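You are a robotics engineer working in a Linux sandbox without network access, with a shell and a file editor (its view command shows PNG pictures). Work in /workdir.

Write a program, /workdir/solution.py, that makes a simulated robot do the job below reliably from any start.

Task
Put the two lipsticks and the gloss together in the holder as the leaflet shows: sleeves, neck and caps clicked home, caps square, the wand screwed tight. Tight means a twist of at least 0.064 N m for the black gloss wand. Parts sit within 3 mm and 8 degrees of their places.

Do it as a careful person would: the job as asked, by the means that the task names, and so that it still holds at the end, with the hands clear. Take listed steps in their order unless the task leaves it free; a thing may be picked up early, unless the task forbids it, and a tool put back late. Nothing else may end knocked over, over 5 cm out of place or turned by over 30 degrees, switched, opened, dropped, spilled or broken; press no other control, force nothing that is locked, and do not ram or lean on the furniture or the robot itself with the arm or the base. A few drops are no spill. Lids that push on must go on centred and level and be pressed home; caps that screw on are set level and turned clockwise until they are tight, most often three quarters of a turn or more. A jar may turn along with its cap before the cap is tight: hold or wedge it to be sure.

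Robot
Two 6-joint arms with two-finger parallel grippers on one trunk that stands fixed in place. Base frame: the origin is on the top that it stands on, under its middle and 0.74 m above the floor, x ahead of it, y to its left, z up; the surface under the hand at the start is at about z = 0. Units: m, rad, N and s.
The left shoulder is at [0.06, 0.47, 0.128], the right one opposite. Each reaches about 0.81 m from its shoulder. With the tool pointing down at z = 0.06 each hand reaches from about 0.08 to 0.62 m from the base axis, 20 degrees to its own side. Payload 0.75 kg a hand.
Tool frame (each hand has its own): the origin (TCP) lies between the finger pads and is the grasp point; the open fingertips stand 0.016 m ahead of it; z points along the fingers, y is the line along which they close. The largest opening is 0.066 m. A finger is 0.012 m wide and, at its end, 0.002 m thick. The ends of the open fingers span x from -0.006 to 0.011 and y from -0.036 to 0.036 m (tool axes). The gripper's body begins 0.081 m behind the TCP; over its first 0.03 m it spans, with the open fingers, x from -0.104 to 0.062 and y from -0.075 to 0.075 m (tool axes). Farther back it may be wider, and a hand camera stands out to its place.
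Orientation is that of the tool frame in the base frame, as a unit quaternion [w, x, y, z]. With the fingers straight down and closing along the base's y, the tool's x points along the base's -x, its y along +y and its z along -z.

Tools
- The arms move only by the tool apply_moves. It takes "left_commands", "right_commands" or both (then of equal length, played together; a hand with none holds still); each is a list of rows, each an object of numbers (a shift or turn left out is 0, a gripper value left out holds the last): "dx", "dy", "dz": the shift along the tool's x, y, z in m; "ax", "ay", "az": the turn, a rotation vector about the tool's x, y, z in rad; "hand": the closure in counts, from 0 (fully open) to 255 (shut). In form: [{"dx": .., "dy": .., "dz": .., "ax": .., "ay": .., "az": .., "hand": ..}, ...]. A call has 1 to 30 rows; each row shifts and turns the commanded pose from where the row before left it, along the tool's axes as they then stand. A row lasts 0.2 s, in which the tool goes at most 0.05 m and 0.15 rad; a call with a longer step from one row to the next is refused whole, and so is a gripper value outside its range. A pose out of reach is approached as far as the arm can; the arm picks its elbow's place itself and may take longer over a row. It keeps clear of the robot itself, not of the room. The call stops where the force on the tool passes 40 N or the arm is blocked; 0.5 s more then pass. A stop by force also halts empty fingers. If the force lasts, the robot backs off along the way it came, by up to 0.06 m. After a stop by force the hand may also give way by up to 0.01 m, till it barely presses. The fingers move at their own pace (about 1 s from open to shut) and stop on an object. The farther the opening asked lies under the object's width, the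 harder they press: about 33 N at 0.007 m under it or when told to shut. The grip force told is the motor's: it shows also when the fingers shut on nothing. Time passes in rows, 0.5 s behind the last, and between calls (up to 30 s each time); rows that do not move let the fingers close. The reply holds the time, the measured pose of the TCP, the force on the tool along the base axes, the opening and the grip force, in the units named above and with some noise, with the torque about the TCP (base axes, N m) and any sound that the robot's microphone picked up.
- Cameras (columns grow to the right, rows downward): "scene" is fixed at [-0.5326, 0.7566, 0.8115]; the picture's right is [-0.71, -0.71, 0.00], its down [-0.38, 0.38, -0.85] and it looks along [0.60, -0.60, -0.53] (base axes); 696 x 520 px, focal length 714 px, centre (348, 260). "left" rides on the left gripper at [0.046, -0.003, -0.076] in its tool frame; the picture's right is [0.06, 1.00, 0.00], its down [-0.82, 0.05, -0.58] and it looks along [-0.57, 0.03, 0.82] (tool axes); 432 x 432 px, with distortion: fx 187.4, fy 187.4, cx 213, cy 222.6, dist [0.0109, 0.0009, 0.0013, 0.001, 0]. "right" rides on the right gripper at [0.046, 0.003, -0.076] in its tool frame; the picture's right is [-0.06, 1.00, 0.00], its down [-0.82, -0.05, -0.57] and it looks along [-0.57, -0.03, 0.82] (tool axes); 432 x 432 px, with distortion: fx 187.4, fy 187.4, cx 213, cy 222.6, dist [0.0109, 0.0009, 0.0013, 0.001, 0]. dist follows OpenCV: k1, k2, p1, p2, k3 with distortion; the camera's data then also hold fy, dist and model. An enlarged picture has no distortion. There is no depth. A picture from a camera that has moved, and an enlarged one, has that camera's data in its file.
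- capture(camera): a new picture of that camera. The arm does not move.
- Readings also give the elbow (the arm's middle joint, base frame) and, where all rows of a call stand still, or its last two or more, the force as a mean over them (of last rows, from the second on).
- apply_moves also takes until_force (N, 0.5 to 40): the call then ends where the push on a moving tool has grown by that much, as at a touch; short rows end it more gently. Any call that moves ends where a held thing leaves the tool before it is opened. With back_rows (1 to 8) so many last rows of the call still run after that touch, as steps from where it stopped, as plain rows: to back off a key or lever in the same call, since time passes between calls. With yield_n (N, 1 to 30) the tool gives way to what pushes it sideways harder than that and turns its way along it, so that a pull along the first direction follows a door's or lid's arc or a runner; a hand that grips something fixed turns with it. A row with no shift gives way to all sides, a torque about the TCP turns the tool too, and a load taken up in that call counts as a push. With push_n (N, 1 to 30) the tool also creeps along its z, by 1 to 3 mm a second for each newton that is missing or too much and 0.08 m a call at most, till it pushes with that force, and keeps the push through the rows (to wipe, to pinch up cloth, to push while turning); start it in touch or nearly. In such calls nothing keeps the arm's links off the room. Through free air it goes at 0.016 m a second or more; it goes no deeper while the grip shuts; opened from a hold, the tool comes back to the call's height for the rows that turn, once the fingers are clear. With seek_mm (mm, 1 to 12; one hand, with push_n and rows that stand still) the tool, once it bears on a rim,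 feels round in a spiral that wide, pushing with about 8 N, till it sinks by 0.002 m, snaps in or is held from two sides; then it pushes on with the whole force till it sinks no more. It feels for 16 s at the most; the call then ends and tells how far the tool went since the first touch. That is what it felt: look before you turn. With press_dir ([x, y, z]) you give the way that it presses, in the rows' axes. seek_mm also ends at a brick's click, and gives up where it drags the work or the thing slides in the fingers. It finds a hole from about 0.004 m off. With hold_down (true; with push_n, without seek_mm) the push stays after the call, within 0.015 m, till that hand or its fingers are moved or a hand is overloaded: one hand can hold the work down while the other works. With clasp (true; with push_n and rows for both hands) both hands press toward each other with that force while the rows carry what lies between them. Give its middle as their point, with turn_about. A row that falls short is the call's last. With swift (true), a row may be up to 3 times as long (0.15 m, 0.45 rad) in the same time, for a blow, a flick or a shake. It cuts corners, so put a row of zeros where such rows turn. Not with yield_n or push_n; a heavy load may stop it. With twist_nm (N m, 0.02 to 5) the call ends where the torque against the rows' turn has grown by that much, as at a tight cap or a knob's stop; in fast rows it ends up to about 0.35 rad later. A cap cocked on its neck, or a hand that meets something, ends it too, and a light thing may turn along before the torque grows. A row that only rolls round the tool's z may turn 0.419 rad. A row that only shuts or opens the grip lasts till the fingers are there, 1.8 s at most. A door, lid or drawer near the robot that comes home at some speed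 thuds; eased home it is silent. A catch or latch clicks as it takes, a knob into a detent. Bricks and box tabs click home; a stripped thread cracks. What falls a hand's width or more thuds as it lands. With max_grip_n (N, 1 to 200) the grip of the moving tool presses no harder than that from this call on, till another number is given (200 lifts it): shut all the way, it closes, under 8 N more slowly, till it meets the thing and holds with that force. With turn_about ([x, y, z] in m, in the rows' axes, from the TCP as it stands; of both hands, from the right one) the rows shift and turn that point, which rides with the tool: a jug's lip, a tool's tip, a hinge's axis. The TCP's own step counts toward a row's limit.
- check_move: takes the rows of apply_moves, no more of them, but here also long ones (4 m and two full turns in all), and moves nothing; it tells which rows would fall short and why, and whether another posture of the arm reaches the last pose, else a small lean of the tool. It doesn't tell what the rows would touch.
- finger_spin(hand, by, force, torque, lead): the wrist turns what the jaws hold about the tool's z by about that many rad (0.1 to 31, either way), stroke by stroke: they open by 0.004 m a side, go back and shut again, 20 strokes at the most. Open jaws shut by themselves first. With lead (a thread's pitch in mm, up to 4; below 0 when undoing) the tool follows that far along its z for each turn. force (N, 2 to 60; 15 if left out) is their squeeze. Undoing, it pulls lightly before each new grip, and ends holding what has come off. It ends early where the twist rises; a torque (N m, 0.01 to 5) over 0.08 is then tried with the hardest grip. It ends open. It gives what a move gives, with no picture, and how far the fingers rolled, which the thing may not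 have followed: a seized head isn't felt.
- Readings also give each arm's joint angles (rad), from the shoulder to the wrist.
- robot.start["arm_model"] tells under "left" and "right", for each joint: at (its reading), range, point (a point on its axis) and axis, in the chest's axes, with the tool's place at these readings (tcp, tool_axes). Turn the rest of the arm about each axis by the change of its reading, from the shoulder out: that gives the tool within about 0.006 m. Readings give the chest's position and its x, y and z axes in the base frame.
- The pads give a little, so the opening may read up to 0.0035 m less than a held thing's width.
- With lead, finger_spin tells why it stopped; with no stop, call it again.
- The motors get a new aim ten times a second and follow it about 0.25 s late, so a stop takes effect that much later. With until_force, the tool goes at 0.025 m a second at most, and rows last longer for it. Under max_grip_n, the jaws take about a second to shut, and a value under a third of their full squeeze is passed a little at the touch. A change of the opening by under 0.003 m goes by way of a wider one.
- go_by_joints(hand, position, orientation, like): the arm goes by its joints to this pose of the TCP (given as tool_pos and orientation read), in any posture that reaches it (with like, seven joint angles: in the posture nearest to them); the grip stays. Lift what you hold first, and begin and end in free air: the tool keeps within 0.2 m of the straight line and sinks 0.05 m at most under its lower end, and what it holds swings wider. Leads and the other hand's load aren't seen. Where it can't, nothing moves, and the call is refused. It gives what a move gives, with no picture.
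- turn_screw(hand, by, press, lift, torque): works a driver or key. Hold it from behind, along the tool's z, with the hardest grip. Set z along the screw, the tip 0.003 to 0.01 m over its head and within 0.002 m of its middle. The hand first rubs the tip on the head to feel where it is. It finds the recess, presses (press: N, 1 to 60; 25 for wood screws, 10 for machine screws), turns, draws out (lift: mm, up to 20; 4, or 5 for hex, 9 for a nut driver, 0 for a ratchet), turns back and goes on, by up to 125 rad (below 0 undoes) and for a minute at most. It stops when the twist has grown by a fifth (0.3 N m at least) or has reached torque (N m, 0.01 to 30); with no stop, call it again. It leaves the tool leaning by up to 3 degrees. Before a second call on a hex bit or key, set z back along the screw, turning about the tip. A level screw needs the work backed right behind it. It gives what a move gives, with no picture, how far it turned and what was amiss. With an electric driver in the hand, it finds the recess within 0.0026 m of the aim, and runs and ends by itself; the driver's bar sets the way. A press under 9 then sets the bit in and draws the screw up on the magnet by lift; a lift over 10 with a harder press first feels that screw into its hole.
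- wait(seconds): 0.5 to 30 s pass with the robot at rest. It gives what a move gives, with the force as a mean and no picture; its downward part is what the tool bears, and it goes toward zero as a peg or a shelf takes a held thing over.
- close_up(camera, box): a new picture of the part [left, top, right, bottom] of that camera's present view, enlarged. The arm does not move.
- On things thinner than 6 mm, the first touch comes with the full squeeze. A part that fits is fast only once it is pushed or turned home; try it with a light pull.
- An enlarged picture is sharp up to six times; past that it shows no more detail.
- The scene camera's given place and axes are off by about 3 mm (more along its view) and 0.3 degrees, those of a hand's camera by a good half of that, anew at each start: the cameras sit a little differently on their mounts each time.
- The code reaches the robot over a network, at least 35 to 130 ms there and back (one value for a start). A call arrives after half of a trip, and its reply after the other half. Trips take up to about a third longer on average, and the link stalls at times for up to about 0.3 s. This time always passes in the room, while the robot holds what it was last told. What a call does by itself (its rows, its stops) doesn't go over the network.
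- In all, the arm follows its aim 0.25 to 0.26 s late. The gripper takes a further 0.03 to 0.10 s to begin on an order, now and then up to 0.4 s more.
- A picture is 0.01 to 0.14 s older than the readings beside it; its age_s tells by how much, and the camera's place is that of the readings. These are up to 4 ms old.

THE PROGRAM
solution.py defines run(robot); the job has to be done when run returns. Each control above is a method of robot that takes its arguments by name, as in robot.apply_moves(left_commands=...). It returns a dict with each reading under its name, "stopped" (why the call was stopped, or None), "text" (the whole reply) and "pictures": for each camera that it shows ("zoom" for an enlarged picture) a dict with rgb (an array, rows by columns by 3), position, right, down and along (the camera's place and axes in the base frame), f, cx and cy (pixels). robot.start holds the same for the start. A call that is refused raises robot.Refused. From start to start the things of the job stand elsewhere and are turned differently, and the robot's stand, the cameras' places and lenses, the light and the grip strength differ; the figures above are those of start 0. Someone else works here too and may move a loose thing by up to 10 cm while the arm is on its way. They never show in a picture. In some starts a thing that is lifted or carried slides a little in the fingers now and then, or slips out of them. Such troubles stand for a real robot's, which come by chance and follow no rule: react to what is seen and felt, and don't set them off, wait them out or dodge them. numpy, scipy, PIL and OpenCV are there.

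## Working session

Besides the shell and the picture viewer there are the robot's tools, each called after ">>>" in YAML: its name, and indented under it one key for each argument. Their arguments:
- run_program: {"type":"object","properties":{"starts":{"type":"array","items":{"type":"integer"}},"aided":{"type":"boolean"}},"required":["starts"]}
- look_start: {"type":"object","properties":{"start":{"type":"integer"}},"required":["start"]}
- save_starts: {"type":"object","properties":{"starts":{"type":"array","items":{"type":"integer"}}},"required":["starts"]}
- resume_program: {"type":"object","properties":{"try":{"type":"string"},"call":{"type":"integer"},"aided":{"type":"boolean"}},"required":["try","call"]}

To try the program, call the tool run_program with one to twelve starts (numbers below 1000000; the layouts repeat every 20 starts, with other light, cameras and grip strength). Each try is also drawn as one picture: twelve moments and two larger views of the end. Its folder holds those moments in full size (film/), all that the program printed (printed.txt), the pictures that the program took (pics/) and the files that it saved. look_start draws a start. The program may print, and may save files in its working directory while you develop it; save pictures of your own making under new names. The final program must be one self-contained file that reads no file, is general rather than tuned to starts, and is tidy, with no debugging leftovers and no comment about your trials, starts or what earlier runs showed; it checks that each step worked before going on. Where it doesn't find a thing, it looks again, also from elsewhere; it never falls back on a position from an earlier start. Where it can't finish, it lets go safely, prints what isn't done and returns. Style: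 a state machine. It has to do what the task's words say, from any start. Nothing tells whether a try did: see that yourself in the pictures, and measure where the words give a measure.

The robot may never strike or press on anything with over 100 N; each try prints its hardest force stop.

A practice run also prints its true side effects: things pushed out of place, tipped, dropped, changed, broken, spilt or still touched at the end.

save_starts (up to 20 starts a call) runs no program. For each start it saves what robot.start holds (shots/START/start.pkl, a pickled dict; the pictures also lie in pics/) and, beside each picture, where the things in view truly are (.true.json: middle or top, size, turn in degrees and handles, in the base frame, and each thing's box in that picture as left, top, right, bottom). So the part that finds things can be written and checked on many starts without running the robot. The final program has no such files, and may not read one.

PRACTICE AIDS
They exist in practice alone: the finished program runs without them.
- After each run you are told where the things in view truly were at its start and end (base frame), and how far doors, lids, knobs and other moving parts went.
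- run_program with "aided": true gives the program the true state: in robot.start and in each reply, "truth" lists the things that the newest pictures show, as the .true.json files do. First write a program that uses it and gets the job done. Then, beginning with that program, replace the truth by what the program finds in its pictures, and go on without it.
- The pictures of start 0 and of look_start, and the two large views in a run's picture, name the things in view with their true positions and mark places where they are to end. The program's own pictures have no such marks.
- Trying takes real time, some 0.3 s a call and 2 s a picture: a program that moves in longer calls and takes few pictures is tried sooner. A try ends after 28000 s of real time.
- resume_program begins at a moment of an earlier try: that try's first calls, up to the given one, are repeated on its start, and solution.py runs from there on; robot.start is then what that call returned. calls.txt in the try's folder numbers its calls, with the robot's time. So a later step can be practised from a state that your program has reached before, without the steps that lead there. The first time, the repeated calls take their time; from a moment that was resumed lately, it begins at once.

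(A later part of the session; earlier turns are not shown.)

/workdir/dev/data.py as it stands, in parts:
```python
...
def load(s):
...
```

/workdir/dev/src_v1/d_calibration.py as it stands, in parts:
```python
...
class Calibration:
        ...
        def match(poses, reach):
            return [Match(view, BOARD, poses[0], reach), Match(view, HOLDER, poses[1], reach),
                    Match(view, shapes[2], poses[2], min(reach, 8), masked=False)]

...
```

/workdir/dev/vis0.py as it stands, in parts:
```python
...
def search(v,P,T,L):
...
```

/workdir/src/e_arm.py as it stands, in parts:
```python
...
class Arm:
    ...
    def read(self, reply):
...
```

View /workdir/runs/026_start227/film.png

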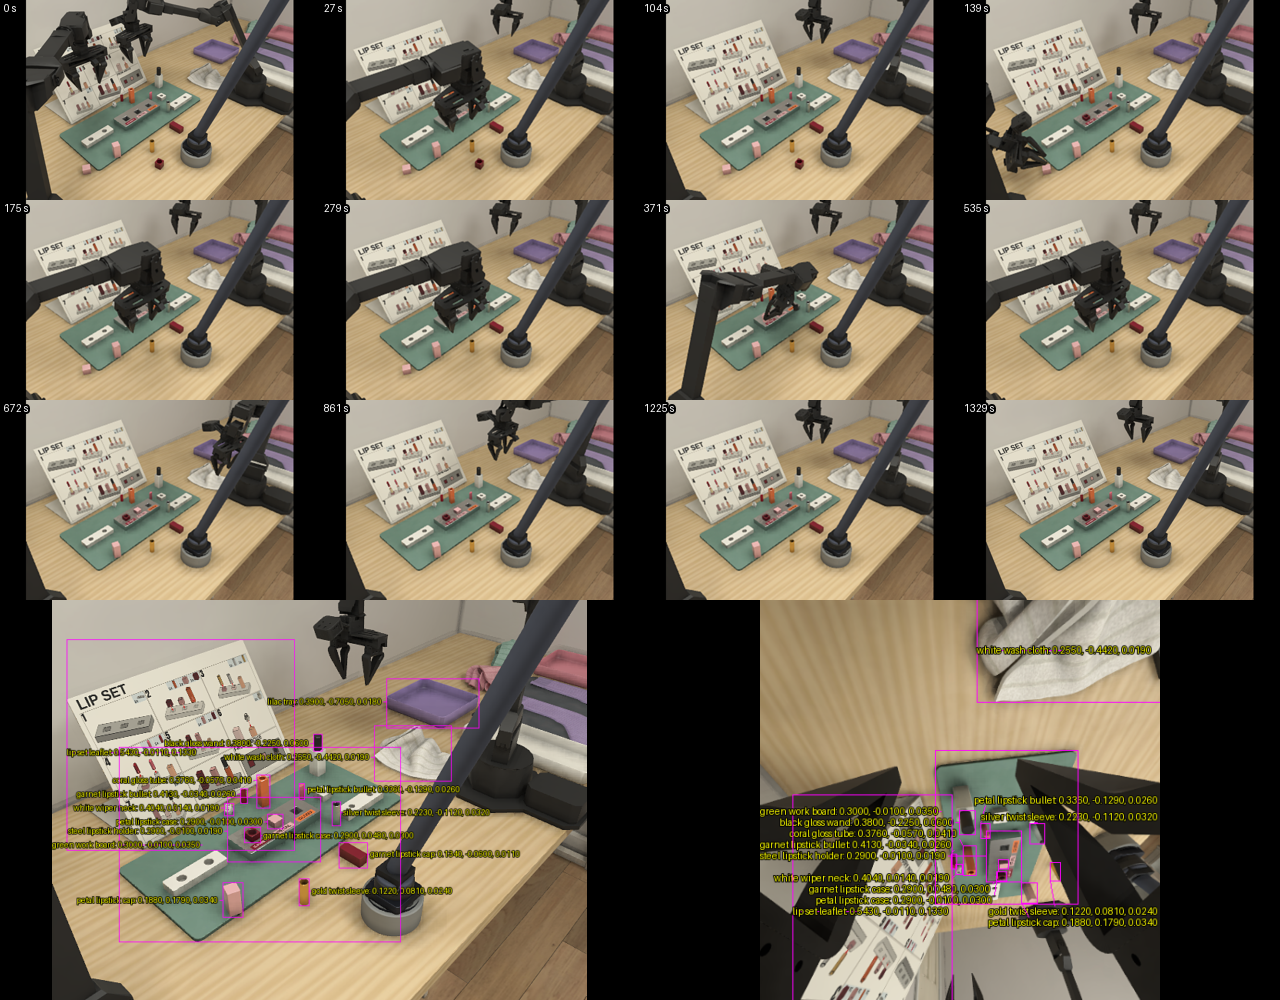

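```bash
cd /workdir/runs; grep -v "^        " 026_start227/trace.txt | grep -v "^     [a-z]* [a-z]* \[.*score" | cut -c1-200 | sed -n '/choose petal case/,$p' | head -34; grep "^     petal case" 026_start227/trace.txt | head -4; tail -12 026_start227/trace.txt | head -3
```

```text
[75 t132] choose petal case
[75 t132] inspect petal case
     refind True score 0.58 shift [ 3.1 -3.7 -0. ] [206.4 278.3  11.1] tilt 90 | true tilt 90 err [ 3.2 -4.1  0.1] <<< agree [5 0 0]
     [206.6 278.5  11.2] tilt 90 | true tilt 90 err [ 3.4 -3.8  0.2] <<< margin 6
[78 t139] choose petal case
[78 t139] inspect petal case
     refind False score 0.25 shift [ 2.   3.9 -0.1] [208.6 282.5  11.1] tilt 90 | true tilt 90 err [5.5 0.2 0.1] <<< agree [15  0  0]
     [208.6 282.5  11.1] tilt 90 | true tilt 90 err [5.5 0.2 0.1] <<< margin 6
[82 t153] survey petal case
     leaflet [147.   -5.5   0. ] board [294.7 -11.8  -1.7 284.8 -11.7  -1.4] cpu 69
[127 t209] choose petal case
[127 t209] inspect petal case
     refind False score 0.55 shift [ 1.8 -6.  -0. ] [205.1 275.9  11.1] tilt 90 | true tilt 90 err [ 1.9 -6.4  0.1] <<< agree [0 0 0]
     [205.1 275.9  11.1] tilt 90 | true tilt 90 err [ 1.9 -6.4  0.1] <<< margin 6
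[133 t252] survey petal case
     leaflet [147.1  -5.6   0. ] board [294.7 -11.8  -1.8 284.9 -11.7  -1.4] cpu 61
[178 t314] choose petal case
     pick left c0.7 pad [201.8 279.3  11.4] hd -120 tilt -35 roll -0 op 34
[178 t314] approach petal case
     refind True score 0.62 shift [ 2.1  0.7 -0. ] [205.4 282.6  11. ] tilt 90 | true tilt 90 err [2.2 0.2 0. ] agree [15  0 95]
[185 t359] grasp petal case
     width 21.5
[189 t364] bring petal case
     to left c5.2 pad [194.5  97.7  21.3] hd 60 tilt 51 roll 0 op 30 | kept d[-1.7 -0.   0.4] r[ 0.  -3.9 -0.1] slid d[ 3.1 -0.  -6.4] r[ 0.  11.1 -0.1] [49.7 54.3] [193.1  96.8]
     held [195.6  99.   39.8] tilt 4 | true tilt 179 err [2.7 3.6 1.8] <<<
[194 t374] set_down petal case
     refind True score 0.38 shift [-0.2 -1.9  0.1] [194.7  96.5  20.1] tilt 0 | true tilt 180 err [2.8 2.  0.1] <<< agree [35  0 75]
[203 t382] choose petal case
     pick left c0.0 pad [194.7  96.5  26.1] hd -31 tilt -0 roll -0 op 34
[203 t382] approach petal case
     refind True score 0.32 shift [-1.8 -2.6 -0.1] [192.9  93.9  20. ] tilt 0 | true tilt 180 err [ 1.  -0.6  0. ] agree [ 35   0 100]
[207 t390] grasp petal case
     width 21.5
[211 t396] bring petal case
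     petal case [203.4 282.   11.1] tilt 90 | true tilt 90 err [ 0.2 -0.5  0.1] score 0.81 margin 11 rival 
     petal case [203.3 281.8  11.1] tilt 90 | true tilt 90 err [ 0.1 -0.5  0.1] score 0.83 margin 6 rival 
     petal case [203.3 281.9  11. ] tilt 90 | true tilt 90 err [ 0.1 -0.5  0. ] score 0.79 margin 15  
     petal case [284.8 -11.5  30.1] tilt 0 | true tilt 180 err [-0.   0.1  0.1] score 0.28 margin 15  socket
END garnet case [-0.1 -0.  -0. ] 0 90.0
END petal case [-0.1 -0.  -0. ] 180 90.0
END gloss tube [ 85.9  10.8 -10. ] 0 -11.0
```

```bash
cd /workdir/runs; for s in 220 222 223 232; do echo == $s; sed -n '/insert wiper neck/,$p' 026_start$s/trace.txt | grep -v "^        " | grep -v "^\[.*\(choose\|approach\|grasp\|advance\)\|leaflet" | cut -c1-170 | grep -v "^END.*\(case\|sleeve\|bullet\|cap\)" | sed 's/the commanded pose is now the measured one//; s/\["right joints.*of: [^"]*", //; s/\["left joints.*of: [^"]*", //' | awk '/screw gloss/{c=1} c' ; done
```

```text
== 220
[485 t634] screw gloss wand
     refind True score 0.51 shift [-0.2 -0.3  2.1] [289.5 -67.4  79.3] tilt 0 | true tilt 0 err [-0.4 -0.1 -2.7] <<< agree [ 0 78 92] [74 92  0]
   #495 finger_spin stopped: the twist at the wrist rose to the torque asked for heard: None
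     spin (3.683, True) q6 2.9 ['strokes: 4']
     refind True score 0.48 shift [-0.   0.  -2.1] [289.4 -67.4  77.1] tilt 0 | true tilt 0 err [-0.4 -0.1 -3.9] <<< agree [ 0 78 98] [74 82  0]
     spin (3.997, False) q6 2.6 ['strokes: 3']
     refind True score 0.50 shift [0.2 0.3 1.9] [289.7 -67.   79. ] tilt 0 | true tilt 0 err [-0.2  0.3 -1. ] agree [  0  78 100] [74 82  0]
   #519 finger_spin stopped: it has come off its thread and is still held heard: pop
     spin (1.03, False) q6 -0.0 ['heard: pop', 'strokes: 1']
     refind True score 0.53 shift [-0.3 -0.4 -0.7] [289.4 -67.4  78.4] tilt 0 | true tilt 0 err [-0.5 -0.  -0.6] agree [  0  77 100] [74 84  0]
   #529 finger_spin stopped: the arm has no room for the strokes heard: None
     spin (3.718, False) q6 3.1 ['strokes: 5']
     refind True score 0.56 shift [ 0.2  0.  -0.2] [289.6 -67.4  78.2] tilt 0 | true tilt 0 err [-0.3 -0.  -0.8] agree [  0  78 100] [74 90  0]
   #540 finger_spin stopped: the arm has no room for the strokes heard: None
     spin (3.718, False) q6 3.1 ['strokes: 5']
     refind True score 0.50 shift [ 0.1 -0.1 -0.5] [289.7 -67.5  77.7] tilt 0 | true tilt 0 err [-0.2 -0.1 -0.3] agree [  0  77 100] [74 84  0]
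   #554 finger_spin stopped: the arm has no room for the strokes heard: None
     spin (3.718, False) q6 3.1 ['strokes: 5']
     refind True score 0.51 shift [-0.   0.1 -0.2] [289.6 -67.5  77.5] tilt 0 | true tilt 0 err [-0.3 -0.  -0.5] agree [  0  76 100] [74 88  0]
     spin (3.718, False) q6 3.1 ['strokes: 5']
     refind True score 0.51 shift [0.2 0.3 0.5] [289.9 -67.2  78. ] tilt 0 | true tilt 0 err [-0.1  0.3 -0. ] agree [ 0 77 86] [74 82  0]
   #579 finger_spin stopped: the arm has no room for the strokes heard: None
     spin (3.718, False) q6 3.1 ['strokes: 5']
     refind True score 0.57 shift [-0.3 -0.3 -1. ] [289.6 -67.4  76.9] tilt 0 | true tilt 0 err [-0.3  0.  -1.1] agree [ 0 75 52] [76 88  0]
   #593 finger_spin stopped: the arm has no room for the strokes heard: None
     spin (3.718, False) q6 3.1 ['strokes: 5']
     refind True score 0.45 shift [-0.   0.1  1.5] [289.6 -67.3  78.5] tilt 0 | true tilt 0 err [-0.4  0.2 -1.5] agree [ 0 77 98] [76 90  0]
     spin (3.997, False) q6 0.2 ['strokes: 5']
     refind True score 0.49 shift [0.1 0.1 0.1] [289.6 -67.2  78.6] tilt 0 | true tilt 0 err [ 0.7  0.3 -1.4] agree [ 0 78 90] [76 86  0]
     spin (3.997, False) q6 1.1 ['strokes: 4']
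     refind True score 0.52 shift [-0.1 -0.1 -1. ] [289.6 -67.3  77.6] tilt 0 | true tilt 0 err [-0.4  0.2 -0.4] agree [ 0 77 93] [76 88  0]
   #627 finger_spin stopped: the arm has no room for the strokes heard: None
     spin (3.718, False) q6 3.1 ['strokes: 5']
[629 t1174] finish 
END gloss tube [ 0.  0. -0.] 0 -90.0
END wiper neck [0. 0. 0.] 0 -77.0
END gloss wand [ 0.  0. -4.] 0 -179.0
calls 632 cpu 187.017243793
== 222
[392 t484] screw gloss wand
     refind True score 0.62 shift [-0.1  0.2 -0.6] [287.7 -71.2  81.5] tilt 0 | true tilt 0 err [ 0.5  0.1 -0.5] agree [ 0 65 47] [87 89  0]
   #401 finger_spin stopped: it has come off its thread and is still held heard: pop
     spin (2.286, False) q6 1.3 ['heard: pop', 'strokes: 2']
     refind True score 0.65 shift [ 0.1 -0.3 -1.1] [287.9 -71.5  80.4] tilt 0 | true tilt 0 err [ 0.7 -0.2 -0.6] agree [ 0 68 98] [84 89  0]
     spin (3.997, False) q6 2.2 ['strokes: 3']
     refind True score 0.64 shift [ 0.   0.1 -0.3] [287.9 -71.4  80.1] tilt 0 | true tilt 0 err [ 0.7 -0.2 -0.9] agree [ 0 61 98] [84 90  0]
     spin (3.997, False) q6 2.6 ['strokes: 4']
     refind True score 0.64 shift [ 0.2  0.2 -0.3] [288.  -71.3  79.8] tilt 0 | true tilt 0 err [ 0.8 -0.  -1.2] agree [  0  65 100] [84 90  0]
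     spin (3.997, False) q6 2.6 ['strokes: 4']
     refind True score 0.66 shift [-0.1  0.1 -0.3] [288.  -71.2  79.5] tilt 0 | true tilt 0 err [ 0.8  0.1 -0.5] agree [ 0 64 98] [84 90  0]
     spin (3.997, False) q6 1.5 ['strokes: 3']
     refind True score 0.66 shift [-0.  -0.2 -0.1] [288.  -71.3  79.4] tilt 0 | true tilt 0 err [-0.2 -0.2 -0.6] agree [ 0 66 93] [87 90  0]
     spin (3.997, False) q6 2.6 ['strokes: 4']
     refind True score 0.65 shift [-0.  -0.  -0.3] [288.  -71.4  79.1] tilt 0 | true tilt 0 err [-0.2 -0.2 -0.9] agree [ 0 65 74] [87 90  0]
   #467 finger_spin stopped: the arm has no room for the strokes heard: None
     spin (3.718, False) q6 2.2 ['strokes: 5']
     refind True score 0.65 shift [-0.   0.2 -0.7] [288.  -71.2  78.4] tilt 0 | true tilt 0 err [ 0.8 -0.1 -0.6] agree [ 0 65 98] [87 90  0]
     spin (3.997, False) q6 1.6 ['strokes: 4']
     refind True score 0.67 shift [-0.1  0.2 -0.1] [287.9 -71.1  78.2] tilt 0 | true tilt 0 err [ 0.7  0.1 -0.8] agree [ 0 65 79] [87 90  0]
     spin (3.997, False) q6 2.2 ['strokes: 3']
     refind True score 0.64 shift [-0.1 -0.4 -1.2] [287.8 -71.3  77. ] tilt 0 | true tilt 0 err [ 0.6 -0.2 -1. ] agree [  0  65 100] [89 88  0]
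     spin (3.997, False) q6 2.2 ['strokes: 3']
     refind True score 0.64 shift [0.1 0.4 0.4] [287.9 -71.   77.5] tilt 0 | true tilt 0 err [ 0.7  0.1 -0.5] agree [ 0 66 73] [87 89  0]
     spin (3.997, False) q6 2.4 ['strokes: 3']
     refind True score 0.62 shift [0.2 0.1 1.3] [288.1 -70.9  78.7] tilt 0 | true tilt 0 err [-0.2  0.2 -1.3] agree [  0  61 100] [87 91  0]
     spin (3.997, False) q6 2.2 ['strokes: 3']
[529 t914] finish 
END gloss tube [-0.3  0.  -0. ] 0 180.0
END wiper neck [0.7 1.  1. ] 0 29.0
END gloss wand [ 0.7  1.  -2. ] 0 2.0
calls 532 cpu 166.237822511
== 223
[485 t690] screw gloss wand
     refind True score 0.66 shift [-0.2 -0.1  0.7] [299.8 -65.9  82.1] tilt 0 | true tilt 0 err [-0.5  0.3  0.1] agree [  0  93 100] [85 87  0]
   #493 finger_spin stopped: it has come off its thread and is still held heard: pop
     spin (2.705, False) q6 1.6 ['heard: pop', 'strokes: 2']
     refind True score 0.67 shift [ 0.3 -0.3 -1.1] [300.1 -66.2  81. ] tilt 0 | true tilt 0 err [-0.2 -0.  -0. ] agree [  0  92 100] [85 87  0]
     spin (3.997, False) q6 2.1 ['strokes: 3']
     refind True score 0.65 shift [-0.4 -0.3 -0.4] [299.7 -66.5  80.6] tilt 0 | true tilt 0 err [-0.5 -0.3 -0.4] agree [ 0 98 98] [85 84  0]
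     spin (3.997, False) q6 1.7 ['strokes: 3']
     refind True score 0.68 shift [ 0.1  0.2 -0.6] [299.8 -66.2  80. ] tilt 0 | true tilt 0 err [-0.5 -0.1 -0. ] agree [ 0 90 87] [80 86  0]
     spin (3.997, False) q6 0.8 ['strokes: 3']
     refind True score 0.66 shift [ 0.4  0.3 -0. ] [300.2 -65.9  79.9] tilt 0 | true tilt 0 err [-0.1  0.2 -0.1] agree [ 0 89 98] [82 88  0]
     spin (3.997, False) q6 2.6 ['strokes: 3']
     refind True score 0.64 shift [ 0.2 -0.1 -0.1] [300.4 -66.   79.8] tilt 0 | true tilt 0 err [-0.9  0.1 -0.2] agree [ 0 92 66] [90 88  0]
     spin (3.997, False) q6 1.0 ['strokes: 3']
     refind True score 0.64 shift [-0.1 -0.2  1.5] [300.2 -66.2  81.3] tilt 0 | true tilt 0 err [-0.1 -0.   0.3] agree [  0  92 100] [88 88  0]
     spin (3.997, False) q6 2.1 ['strokes: 3']
     refind True score 0.69 shift [-0.6 -0.  -0. ] [299.7 -66.3  81.3] tilt 0 | true tilt 0 err [-0.6 -0.1  0.3] agree [ 0 92 60] [82 86  0]
     spin (3.997, False) q6 2.5 ['strokes: 3']
     refind True score 0.66 shift [ 0.5  0.3 -0.2] [300.2 -66.   81.1] tilt 0 | true tilt 0 err [-0.1  0.2  0.1] agree [ 0 90 98] [85 86  0]
     spin (3.997, False) q6 0.6 ['strokes: 3']
     refind True score 0.63 shift [-0.2 -0.3 -0.1] [300.1 -66.3  81. ] tilt 0 | true tilt 0 err [-0.2 -0.1 -0. ] agree [ 0 93 53] [85 86  0]
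     spin (3.997, False) q6 1.7 ['strokes: 3']
     refind True score 0.68 shift [-0.2 -0.1  0. ] [299.9 -66.3  81. ] tilt 0 | true tilt 0 err [-0.4 -0.1 -0. ] agree [ 0 97 81] [85 84  0]
     spin (3.997, False) q6 1.6 ['strokes: 5']
     refind True score 0.65 shift [0.1 0.4 0.3] [300.  -65.9  81.3] tilt 0 | true tilt 0 err [-0.3  0.2  0.3] agree [ 0 98 89] [85 86  0]
     spin (3.997, False) q6 2.2 ['strokes: 5']
[610 t1162] finish 
END gloss tube [-0.1 -0.1 -0. ] 0 89.0
END wiper neck [-0.1 -0.1  1. ] 0 -41.0
END gloss wand [-0.1 -0.1 -1. ] 0 -8.0
calls 613 cpu 217.275564929
== 232
[441 t548] screw gloss wand
     refind True score 0.58 shift [-0.2  0.1  0.1] [292.9 -67.6  81.6] tilt 0 | true tilt 0 err [ 0.   0.1 -0.4] agree [ 0 80 72] [79 88  0]
     spin (3.997, False) q6 2.4 ['strokes: 5']
     refind True score 0.61 shift [ 0.2  0.1 -1.5] [293.  -67.5  80. ] tilt 0 | true tilt 0 err [ 0.2  0.1 -1. ] agree [ 0 78 62] [84 87  0]
     spin (3.997, False) q6 2.2 ['strokes: 3']
     refind True score 0.58 shift [-0.1 -0.1 -1.2] [293.  -67.6  78.8] tilt 0 | true tilt 0 err [ 0.1 -0.  -1.2] agree [ 0 85 98] [79 87  0]
   #474 finger_spin stopped: it has come off its thread and is still held heard: pop
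     spin (2.705, False) q6 1.7 ['heard: pop', 'strokes: 2']
     refind True score 0.59 shift [-0.3 -0.2 -0.5] [292.7 -67.8  78.3] tilt 0 | true tilt 0 err [-0.2 -0.2 -0.7] agree [ 0 73 85] [77 88  0]
     spin (3.997, False) q6 1.6 ['strokes: 4']
     refind True score 0.55 shift [ 0.4  0.3 -0.5] [293.  -67.5  77.8] tilt 0 | true tilt 0 err [ 0.2  0.1 -1.2] agree [ 0 81 72] [84 88  0]
     spin (3.997, False) q6 1.2 ['strokes: 4']
     refind True score 0.61 shift [ 0.1  0.2 -0.4] [293.1 -67.4  77.4] tilt 0 | true tilt 0 err [ 0.2  0.2 -0.6] agree [  0  72 100] [77 88  0]
     spin (3.997, False) q6 1.6 ['strokes: 3']
     refind True score 0.63 shift [-0.3 -0.2  0.5] [292.9 -67.5  77.9] tilt 0 | true tilt 0 err [-0.  -1.  -0.1] agree [  0  74 100] [74 88  0]
     spin (3.997, False) q6 1.5 ['strokes: 3']
     refind True score 0.59 shift [-0.1 -0.  -0.5] [292.7 -67.6  77.4] tilt 0 | true tilt 0 err [-0.2 -0.  -0.6] agree [ 0 80 93] [81 88  0]
     spin (3.997, False) q6 1.8 ['strokes: 5']
     refind True score 0.63 shift [ 0. -0. -0.] [292.8 -67.6  77.4] tilt 0 | true tilt 0 err [-0.1 -0.1 -0.6] agree [ 0 69 38] [79 88  0]
     spin (3.997, False) q6 2.0 ['strokes: 5']
     refind True score 0.60 shift [ 0.5  0.3 -0.1] [293.3 -67.4  77.3] tilt 0 | true tilt 0 err [ 0.4  0.1 -0.7] agree [ 0 80 95] [81 88  0]
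     spin (3.997, False) q6 1.2 ['strokes: 3']
     refind True score 0.60 shift [-0.3  0.   0.4] [293.  -67.4  77.6] tilt 0 | true tilt 0 err [ 0.1 -0.9 -0.4] agree [  0  81 100] [67 88  0]
     spin (3.997, False) q6 2.5 ['strokes: 3']
     refind True score 0.63 shift [ 0.  -0.4 -0.3] [293.  -67.7  77.4] tilt 0 | true tilt 0 err [ 0.1 -0.2 -0.6] agree [ 0 67 44] [74 88  0]
     spin (3.997, False) q6 2.2 ['strokes: 3']
[569 t990] finish 
END gloss tube [-0.3  0.1 -0. ] 0 -2.0
END wiper neck [-0.3  0.1  0. ] 0 63.0
END gloss wand [-0.3  0.1 -4. ] 0 -36.0
calls 572 cpu 178.174137659
```

```bash
cd /workdir/runs; for s in 220 222 223 232; do echo == $s; sed -n '/screw gloss wand/,$p' 026_start$s/trace.txt | grep -B3 "spin (\|#.*finger_spin" | grep -v "^--\|refind\|#\|travel" | cut -c1-60 | sed 's/\] \[.*/]/' | tr -s ' ' | tr '\n' '|' | sed 's/strokes: .\|q6//g' | cut -c1-520; echo; done; grep -B16 -A3 "passed its limit" 026_start220/trace.txt | cut -c1-170 | head -48; python3 - <<'EOF'
import pickle
D=pickle.load(open('026_start221/calls.pkl','rb'))
print(D['calls'][127][2]['text'][:900]); print([r for r in D['start']['arm_model']['right']['range']])
EOF
```

```text
== 220
 move 7 [1. 0.4 1.6]| settle 1 [-0.3 0.6 1.1]| settle 1 [-0.1 -0.3 0.7]| spin (3.683, True)  2.9 ['']| settle 1 [0.1 0. 0.3]| move 7 [ 0.6 -0.3 2. ]| settle 1 [0.2 0.2 0.4]| spin (3.997, False)  2.6 ['']| settle 1 [-0.3 -1.4 -2. ]| move 7 [ 0.4 -0.4 2.1]| settle 1 [ 0.3 -0.3 -0.2]| spin (1.03, False)  -0.0 ['heard: pop', '']| settle 1 [-0.9 0.8 0.1]| move 7 [-0. 0.7 2.9]| settle 1 [-0. 0.3 0.6]| spin (3.718, False)  3.1 ['']| settle 1 [-0.7 0.4 0.8]| move 7 [0.7 0.6 2.9]| settle 1 [0.4 0.1 0.6]| spin (3.718, False)

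== 222
 settle 1 [-0. 0.1 1.2]| settle 1 [-0. 0.1 1.2]| move 7 [-0.4 -0.1 -0.5]| spin (2.286, False)  1.3 ['heard: pop', '']| settle 1 [0.3 0.3 1.8]| settle 1 [0.3 0.2 1.6]| settle 1 [-0. 0. 1.4]| spin (3.997, False)  2.2 ['']| settle 1 [-0.1 0.2 -0.5]| move 7 [-0.4 0.4 2.2]| settle 1 [-0.4 -0.1 0.5]| spin (3.997, False)  2.6 ['']| move 7 [-0.8 0.1 3.8]| settle 1 [0.1 0.1 0.6]| spin (3.997, False)  2.6 ['']| settle 1 [ 0.3 0.5 -1. ]| move 7 [0.6 2.2 2.3]| settle 1 [-0.3 0.7 0.5]| spin (3.997, False)  1.5 ['']| move 7 [-0.

== 223
 settle 1 [ 0.1 -0. -0.5]| move 7 [ 0.4 -0.4 -0.7]| spin (2.705, False)  1.6 ['heard: pop', '']| settle 1 [0.1 0.7 0.9]| move 7 [1.2 1.8 3.8]| settle 1 [0.5 0.2 0.9]| spin (3.997, False)  2.1 ['']| move 7 [0.2 1.1 2.6]| settle 1 [-0. 0.6 1.4]| settle 1 [-0. 0.3 0.9]| spin (3.997, False)  1.7 ['']| settle 1 [-0.6 0.5 1. ]| move 7 [0.3 0.7 0.7]| settle 1 [ 0.2 -0.7 0.2]| spin (3.997, False)  0.8 ['']| move 7 [-1.2 0.5 -0.7]| settle 1 [-0.4 -0.2 -0.7]| spin (3.997, False)  2.6 ['']| settle 1 [0.6 0.7 1.1]| settle 1 [0

== 232
 move 7 [-0.8 1. -0. ]| settle 1 [ 0.3 0.3 -0.3]| spin (3.997, False)  2.4 ['']| settle 1 [ 0.6 0.5 -0.7]| settle 1 [-0.1 -1.2 1.5]| settle 1 [ 0.1 -0.9 0.2]| spin (3.997, False)  2.2 ['']| settle 1 [1. 1.4 1.3]| settle 1 [1.2 0.9 1.2]| move 7 [-0.2 -0.2 -0.1]| spin (2.705, False)  1.7 ['heard: pop', '']| move 7 [0.8 0.2 1.8]| settle 1 [ 0.4 -0.3 1. ]| settle 1 [ 0. -0.4 0.5]| spin (3.997, False)  1.6 ['']| move 7 [ 0.1 -0.1 2.1]| settle 1 [-0. -0.3 0.1]| spin (3.997, False)  1.2 ['']| move 7 [0.6 0.6 0.9]| settle 

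         level -4.0 [ 0.5  0.8 -0.7] [1.6, 1.7, 12.2]
        move 3 [-0.7 -0.8 -1.9] [ 0.1 -0.2  0. ]
[390 t508] check wiper neck
     refind True score 0.43 shift [0.  0.1 0.5] [289.8 -66.8  87.5] tilt 0 | true tilt 0 err [-0.   0.1  0.5] agree [ 0 97 96] [88 85  0]
[393 t508] advance wiper neck
[393 t508] choose gloss wand
     pick right c0.0 pad [ 379.2 -224.    88.1] hd 40 tilt -0 roll 0 op 31
[393 t508] approach gloss wand
        travel 6 [0.8 1.4 1.6] [ 0.2 -0.  -0.2]
     refind True score 0.52 shift [-0.1  0.2  0.8] [ 379.2 -223.8   59.9] tilt 0 | true tilt 0 err [-0.7  0.  -0.1] agree [ 50   0 100]
[397 t512] grasp gloss wand
        settle 1 [-0.5 -0.4 -0.2] [ 0.1  0.2 -0. ]
        move 7 [-0.1 -0.4 -0.3] [-0.3  0.1 -0.2]
        move 10 [ -5.1   2.2 -29. ] [-2.   3.7  0.1]
     width 17.6
[401 t519] bring gloss wand
   #402 apply_moves stopped: stopped in row 3 (right hand): the force on the tool passed its limit at 40 N (the readings are from after the stop); the commanded pose is n
[402 t520] recover gloss wand
        move 5 [-0.7  0.9 10.5] [ 1.3 -1.4  0.1]
[405 t525] survey gloss wand
--
        travel 28 [ 0.8  1.3 -0.2] [ 0.   0.2 -0.1]
     gloss wand [ 380.  -223.9   56.2] tilt 0 | true tilt 3 err [ 2.  -2.  -4.8] <<< score 0.53 margin 0  socket
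     leaflet [162.8  30.4   0. ] board [299.9  -8.9   0.8 289.8  -8.9   0.4] cpu 12
[451 t582] choose gloss wand
     pick right c0.0 pad [ 380.  -223.9   85.2] hd 37 tilt 0 roll 0 op 31
[451 t582] approach gloss wand
        travel 38 [-0.6  0.7 -0.3] [ 0.1 -0.   0.3]
        travel 21 [-1.5 -2.   0.3] [-0.1  0.   0.3]
     refind True score 0.49 shift [-0.3  0.4  0.4] [ 379.7 -223.6   56.5] tilt 0 | true tilt 3 err [ 1.7 -1.7 -4.5] <<< agree [ 35   0 100]
[458 t602] grasp gloss wand
        settle 1 [-0.6 -0.5  0. ] [-0.   0.1 -0.2]
        move 7 [1.2 0.7 1.7] [ 0.2 -0.2 -0.2]
        settle 1 [ 0.2 -0.1  0.5] [ 0.   0.1 -0.2]
        move 10 [ -6.4   5.8 -29.5] [-1.9  3.7  0.5]
     width 17.9
[463 t610] bring gloss wand
   #464 apply_moves stopped: stopped in row 3 (right hand): the force on the tool passed its limit at 40 N (the readings are from after the stop); the commanded pose is n
[464 t611] recover gloss wand
        move 5 [-0.1  2.1 14.6] [ 1.6 -1.7  0.4]
[466 t614] bring gloss wand
time_s: 207.2
left_tool_pos: [0.4318, 0.3807, 0.1895]
left_orientation: [0.051, 0.796, 0.598, -0.083]
left_ft_force: [0.0, 0.2, -0.5]
left_ft_torque: [0.01, 0.01, 0.01]
left_width: 0.0662
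left_grip_force: 0.1
left_joint angles: [0.138, 0.108, 0.0, 1.576, 0.188, 1.504, -1.735]
left_elbow: [0.151, 0.4571, 0.421]
right_tool_pos: [0.102, -0.2864, 0.0615]
right_orientation: [0.413, -0.053, 0.906, 0.076]
right_ft_force: [1.3, -1.7, 3.1]
right_ft_torque: [0.02, 0.11, 0.08]
right_width: 0.0303
right_grip_force: 0.1
right_joint angles: [2.194, -0.178, 0.0, 2.693, -0.857, 1.204, 2.641]
right_elbow: [0.0581, -0.4648, 0.4357]
right hand out of reach, approached as far as the arm can: row 1 (row 1: the arm would meet the robot's body; short by 0.003 m and 0.0 rad)
right joints allow a turn about the tool's z of: [0.0, -2.094]
chest position: [-0.0001, 0.0, 0.128]
chest axes: [[1.0, 0.0, 0.0], [0.0, 1
[[-3.05433, 3.05433], [-1.81514, 1.22173], [0.0, 0.0], [0.03491, 3.10669], [-3.05433, 3.05433], [-1.8326, 2.19911], [-3.05433, 3.05433]]
```

```bash
cd /workdir/runs; cat > ../dev/ins.py <<'EOF'
import sys,re,glob
for f in sorted(sum([glob.glob(f'/workdir/runs/{a}_*/trace.txt') for a in sys.argv[1:]],[])):
    L=open(f).read().split('\n'); out=[]
    for i,l in enumerate(L):
        m=re.match(r'\[\d+ t\d+\] insert (.*)',l)
        if m:
            j=i+1
            while j<len(L)-1 and not L[j].startswith('['): j+=1
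            seek=[re.search(r'seek (\d+)',x)[1] for x in L[i:j] if 'seek' in x]
            nxt=L[j].split()[2] if L[j] else '?'
            out.append(m[1].split()[-1]+(':s'+seek[0] if seek else '')+('' if nxt=='check' else '!'+nxt))
    print(f.split('/')[3],' '.join(out))
EOF
python3 ../dev/ins.py 026
```

```text
026_start220 case:s9 case:s5 tube:s6 sleeve sleeve bullet bullet cap cap neck wand:s7
026_start221 case:s4 case:s8!bring case:s4
026_start222 case case tube sleeve sleeve bullet bullet cap cap neck wand
026_start223 case:s8 case:s8 tube sleeve sleeve bullet:s9 bullet cap cap:s4 neck wand
026_start226 
026_start227 case case
026_start232 case case tube sleeve sleeve bullet bullet cap cap neck wand
026_start236 
```

```bash
cd /workdir && ls && wc -l src/*.py dev/*.py && cat mk.sh dev/env.sh && free -m && ls runs | tail -30
```

```text
__pycache__
data
dev
mk.sh
pics
runs
shots
solution.py
src
start0
truth_all.txt
   166 src/a_geometry.py
    93 src/b_shapes.py
   136 src/b_solids.py
   226 src/c_vision.py
    98 src/d_calibration.py
   167 src/e_arm.py
   166 src/f_scene.py
   258 src/g_finding.py
   288 src/h_planning.py
   341 src/z_job.py
    12 dev/an1.py
    34 dev/an2.py
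    24 dev/an3.py
    31 dev/an4.py
    38 dev/an5.py
    63 dev/base0.py
   718 dev/base17.py
     1 dev/blob.py
    35 dev/data.py
    19 dev/ex1.py
    52 dev/ex10.py
    37 dev/ex11.py
    14 dev/ex12.py
    32 dev/ex13.py
    16 dev/ex2.py
    22 dev/ex3.py
    25 dev/ex4.py
    18 dev/ex5.py
    33 dev/ex6.py
    12 dev/ex7.py
    15 dev/ex8.py
    24 dev/ex9.py
    12 dev/ins.py
    25 dev/j1.py
    13 dev/j2.py
     7 dev/j3.py
    13 dev/j4.py
    26 dev/j5.py
    17 dev/j6.py
    12 dev/lib.py
    11 dev/plot.py
     7 dev/rect.py
    10 dev/sheet.py
    15 dev/t1.py
     5 dev/t10.py
     6 dev/t11.py
    13 dev/t12.py
    11 dev/t13.py
    13 dev/t14.py
    10 dev/t15.py
    14 dev/t16.py
    11 dev/t17.py
    31 dev/t18.py
    36 dev/t19.py
     9 dev/t2.py
    11 dev/t3.py
    50 dev/t4.py
    16 dev/t5.py
    26 dev/t6.py
    23 dev/t7.py
    12 dev/t8.py
    35 dev/t9.py
   131 dev/trace.py
   118 dev/vis0.py
   114 dev/xbase.py
  4077 total
#!/bin/bash
# mk.sh [dev files]: builds solution.py
cd /workdir
cat src/[a-z]_*.py "$@" > solution.py
python3 -m py_compile solution.py && wc -l solution.py
export OMP_NUM_THREADS=1 OPENBLAS_NUM_THREADS=1 MALLOC_TRIM_THRESHOLD_=2000000000 MALLOC_MMAP_THRESHOLD_=2000000000
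               total        used        free      shared  buff/cache   available
Mem:            3991         344        3649          13         221        3647
Swap:              0           0           0
019_start212
019_start214
019_start215
020_start202
020_start208
020_start209
020_start210
020_start211
020_start213
020_start216
020_start217
020_start218
020_start219
021_start201
022_start9
023_start9
024_start200
024_start202
025_start200
025_start202
025_start205
025_start213
026_start220
026_start221
026_start222
026_start223
026_start226
026_start227
026_start232
026_start236
```

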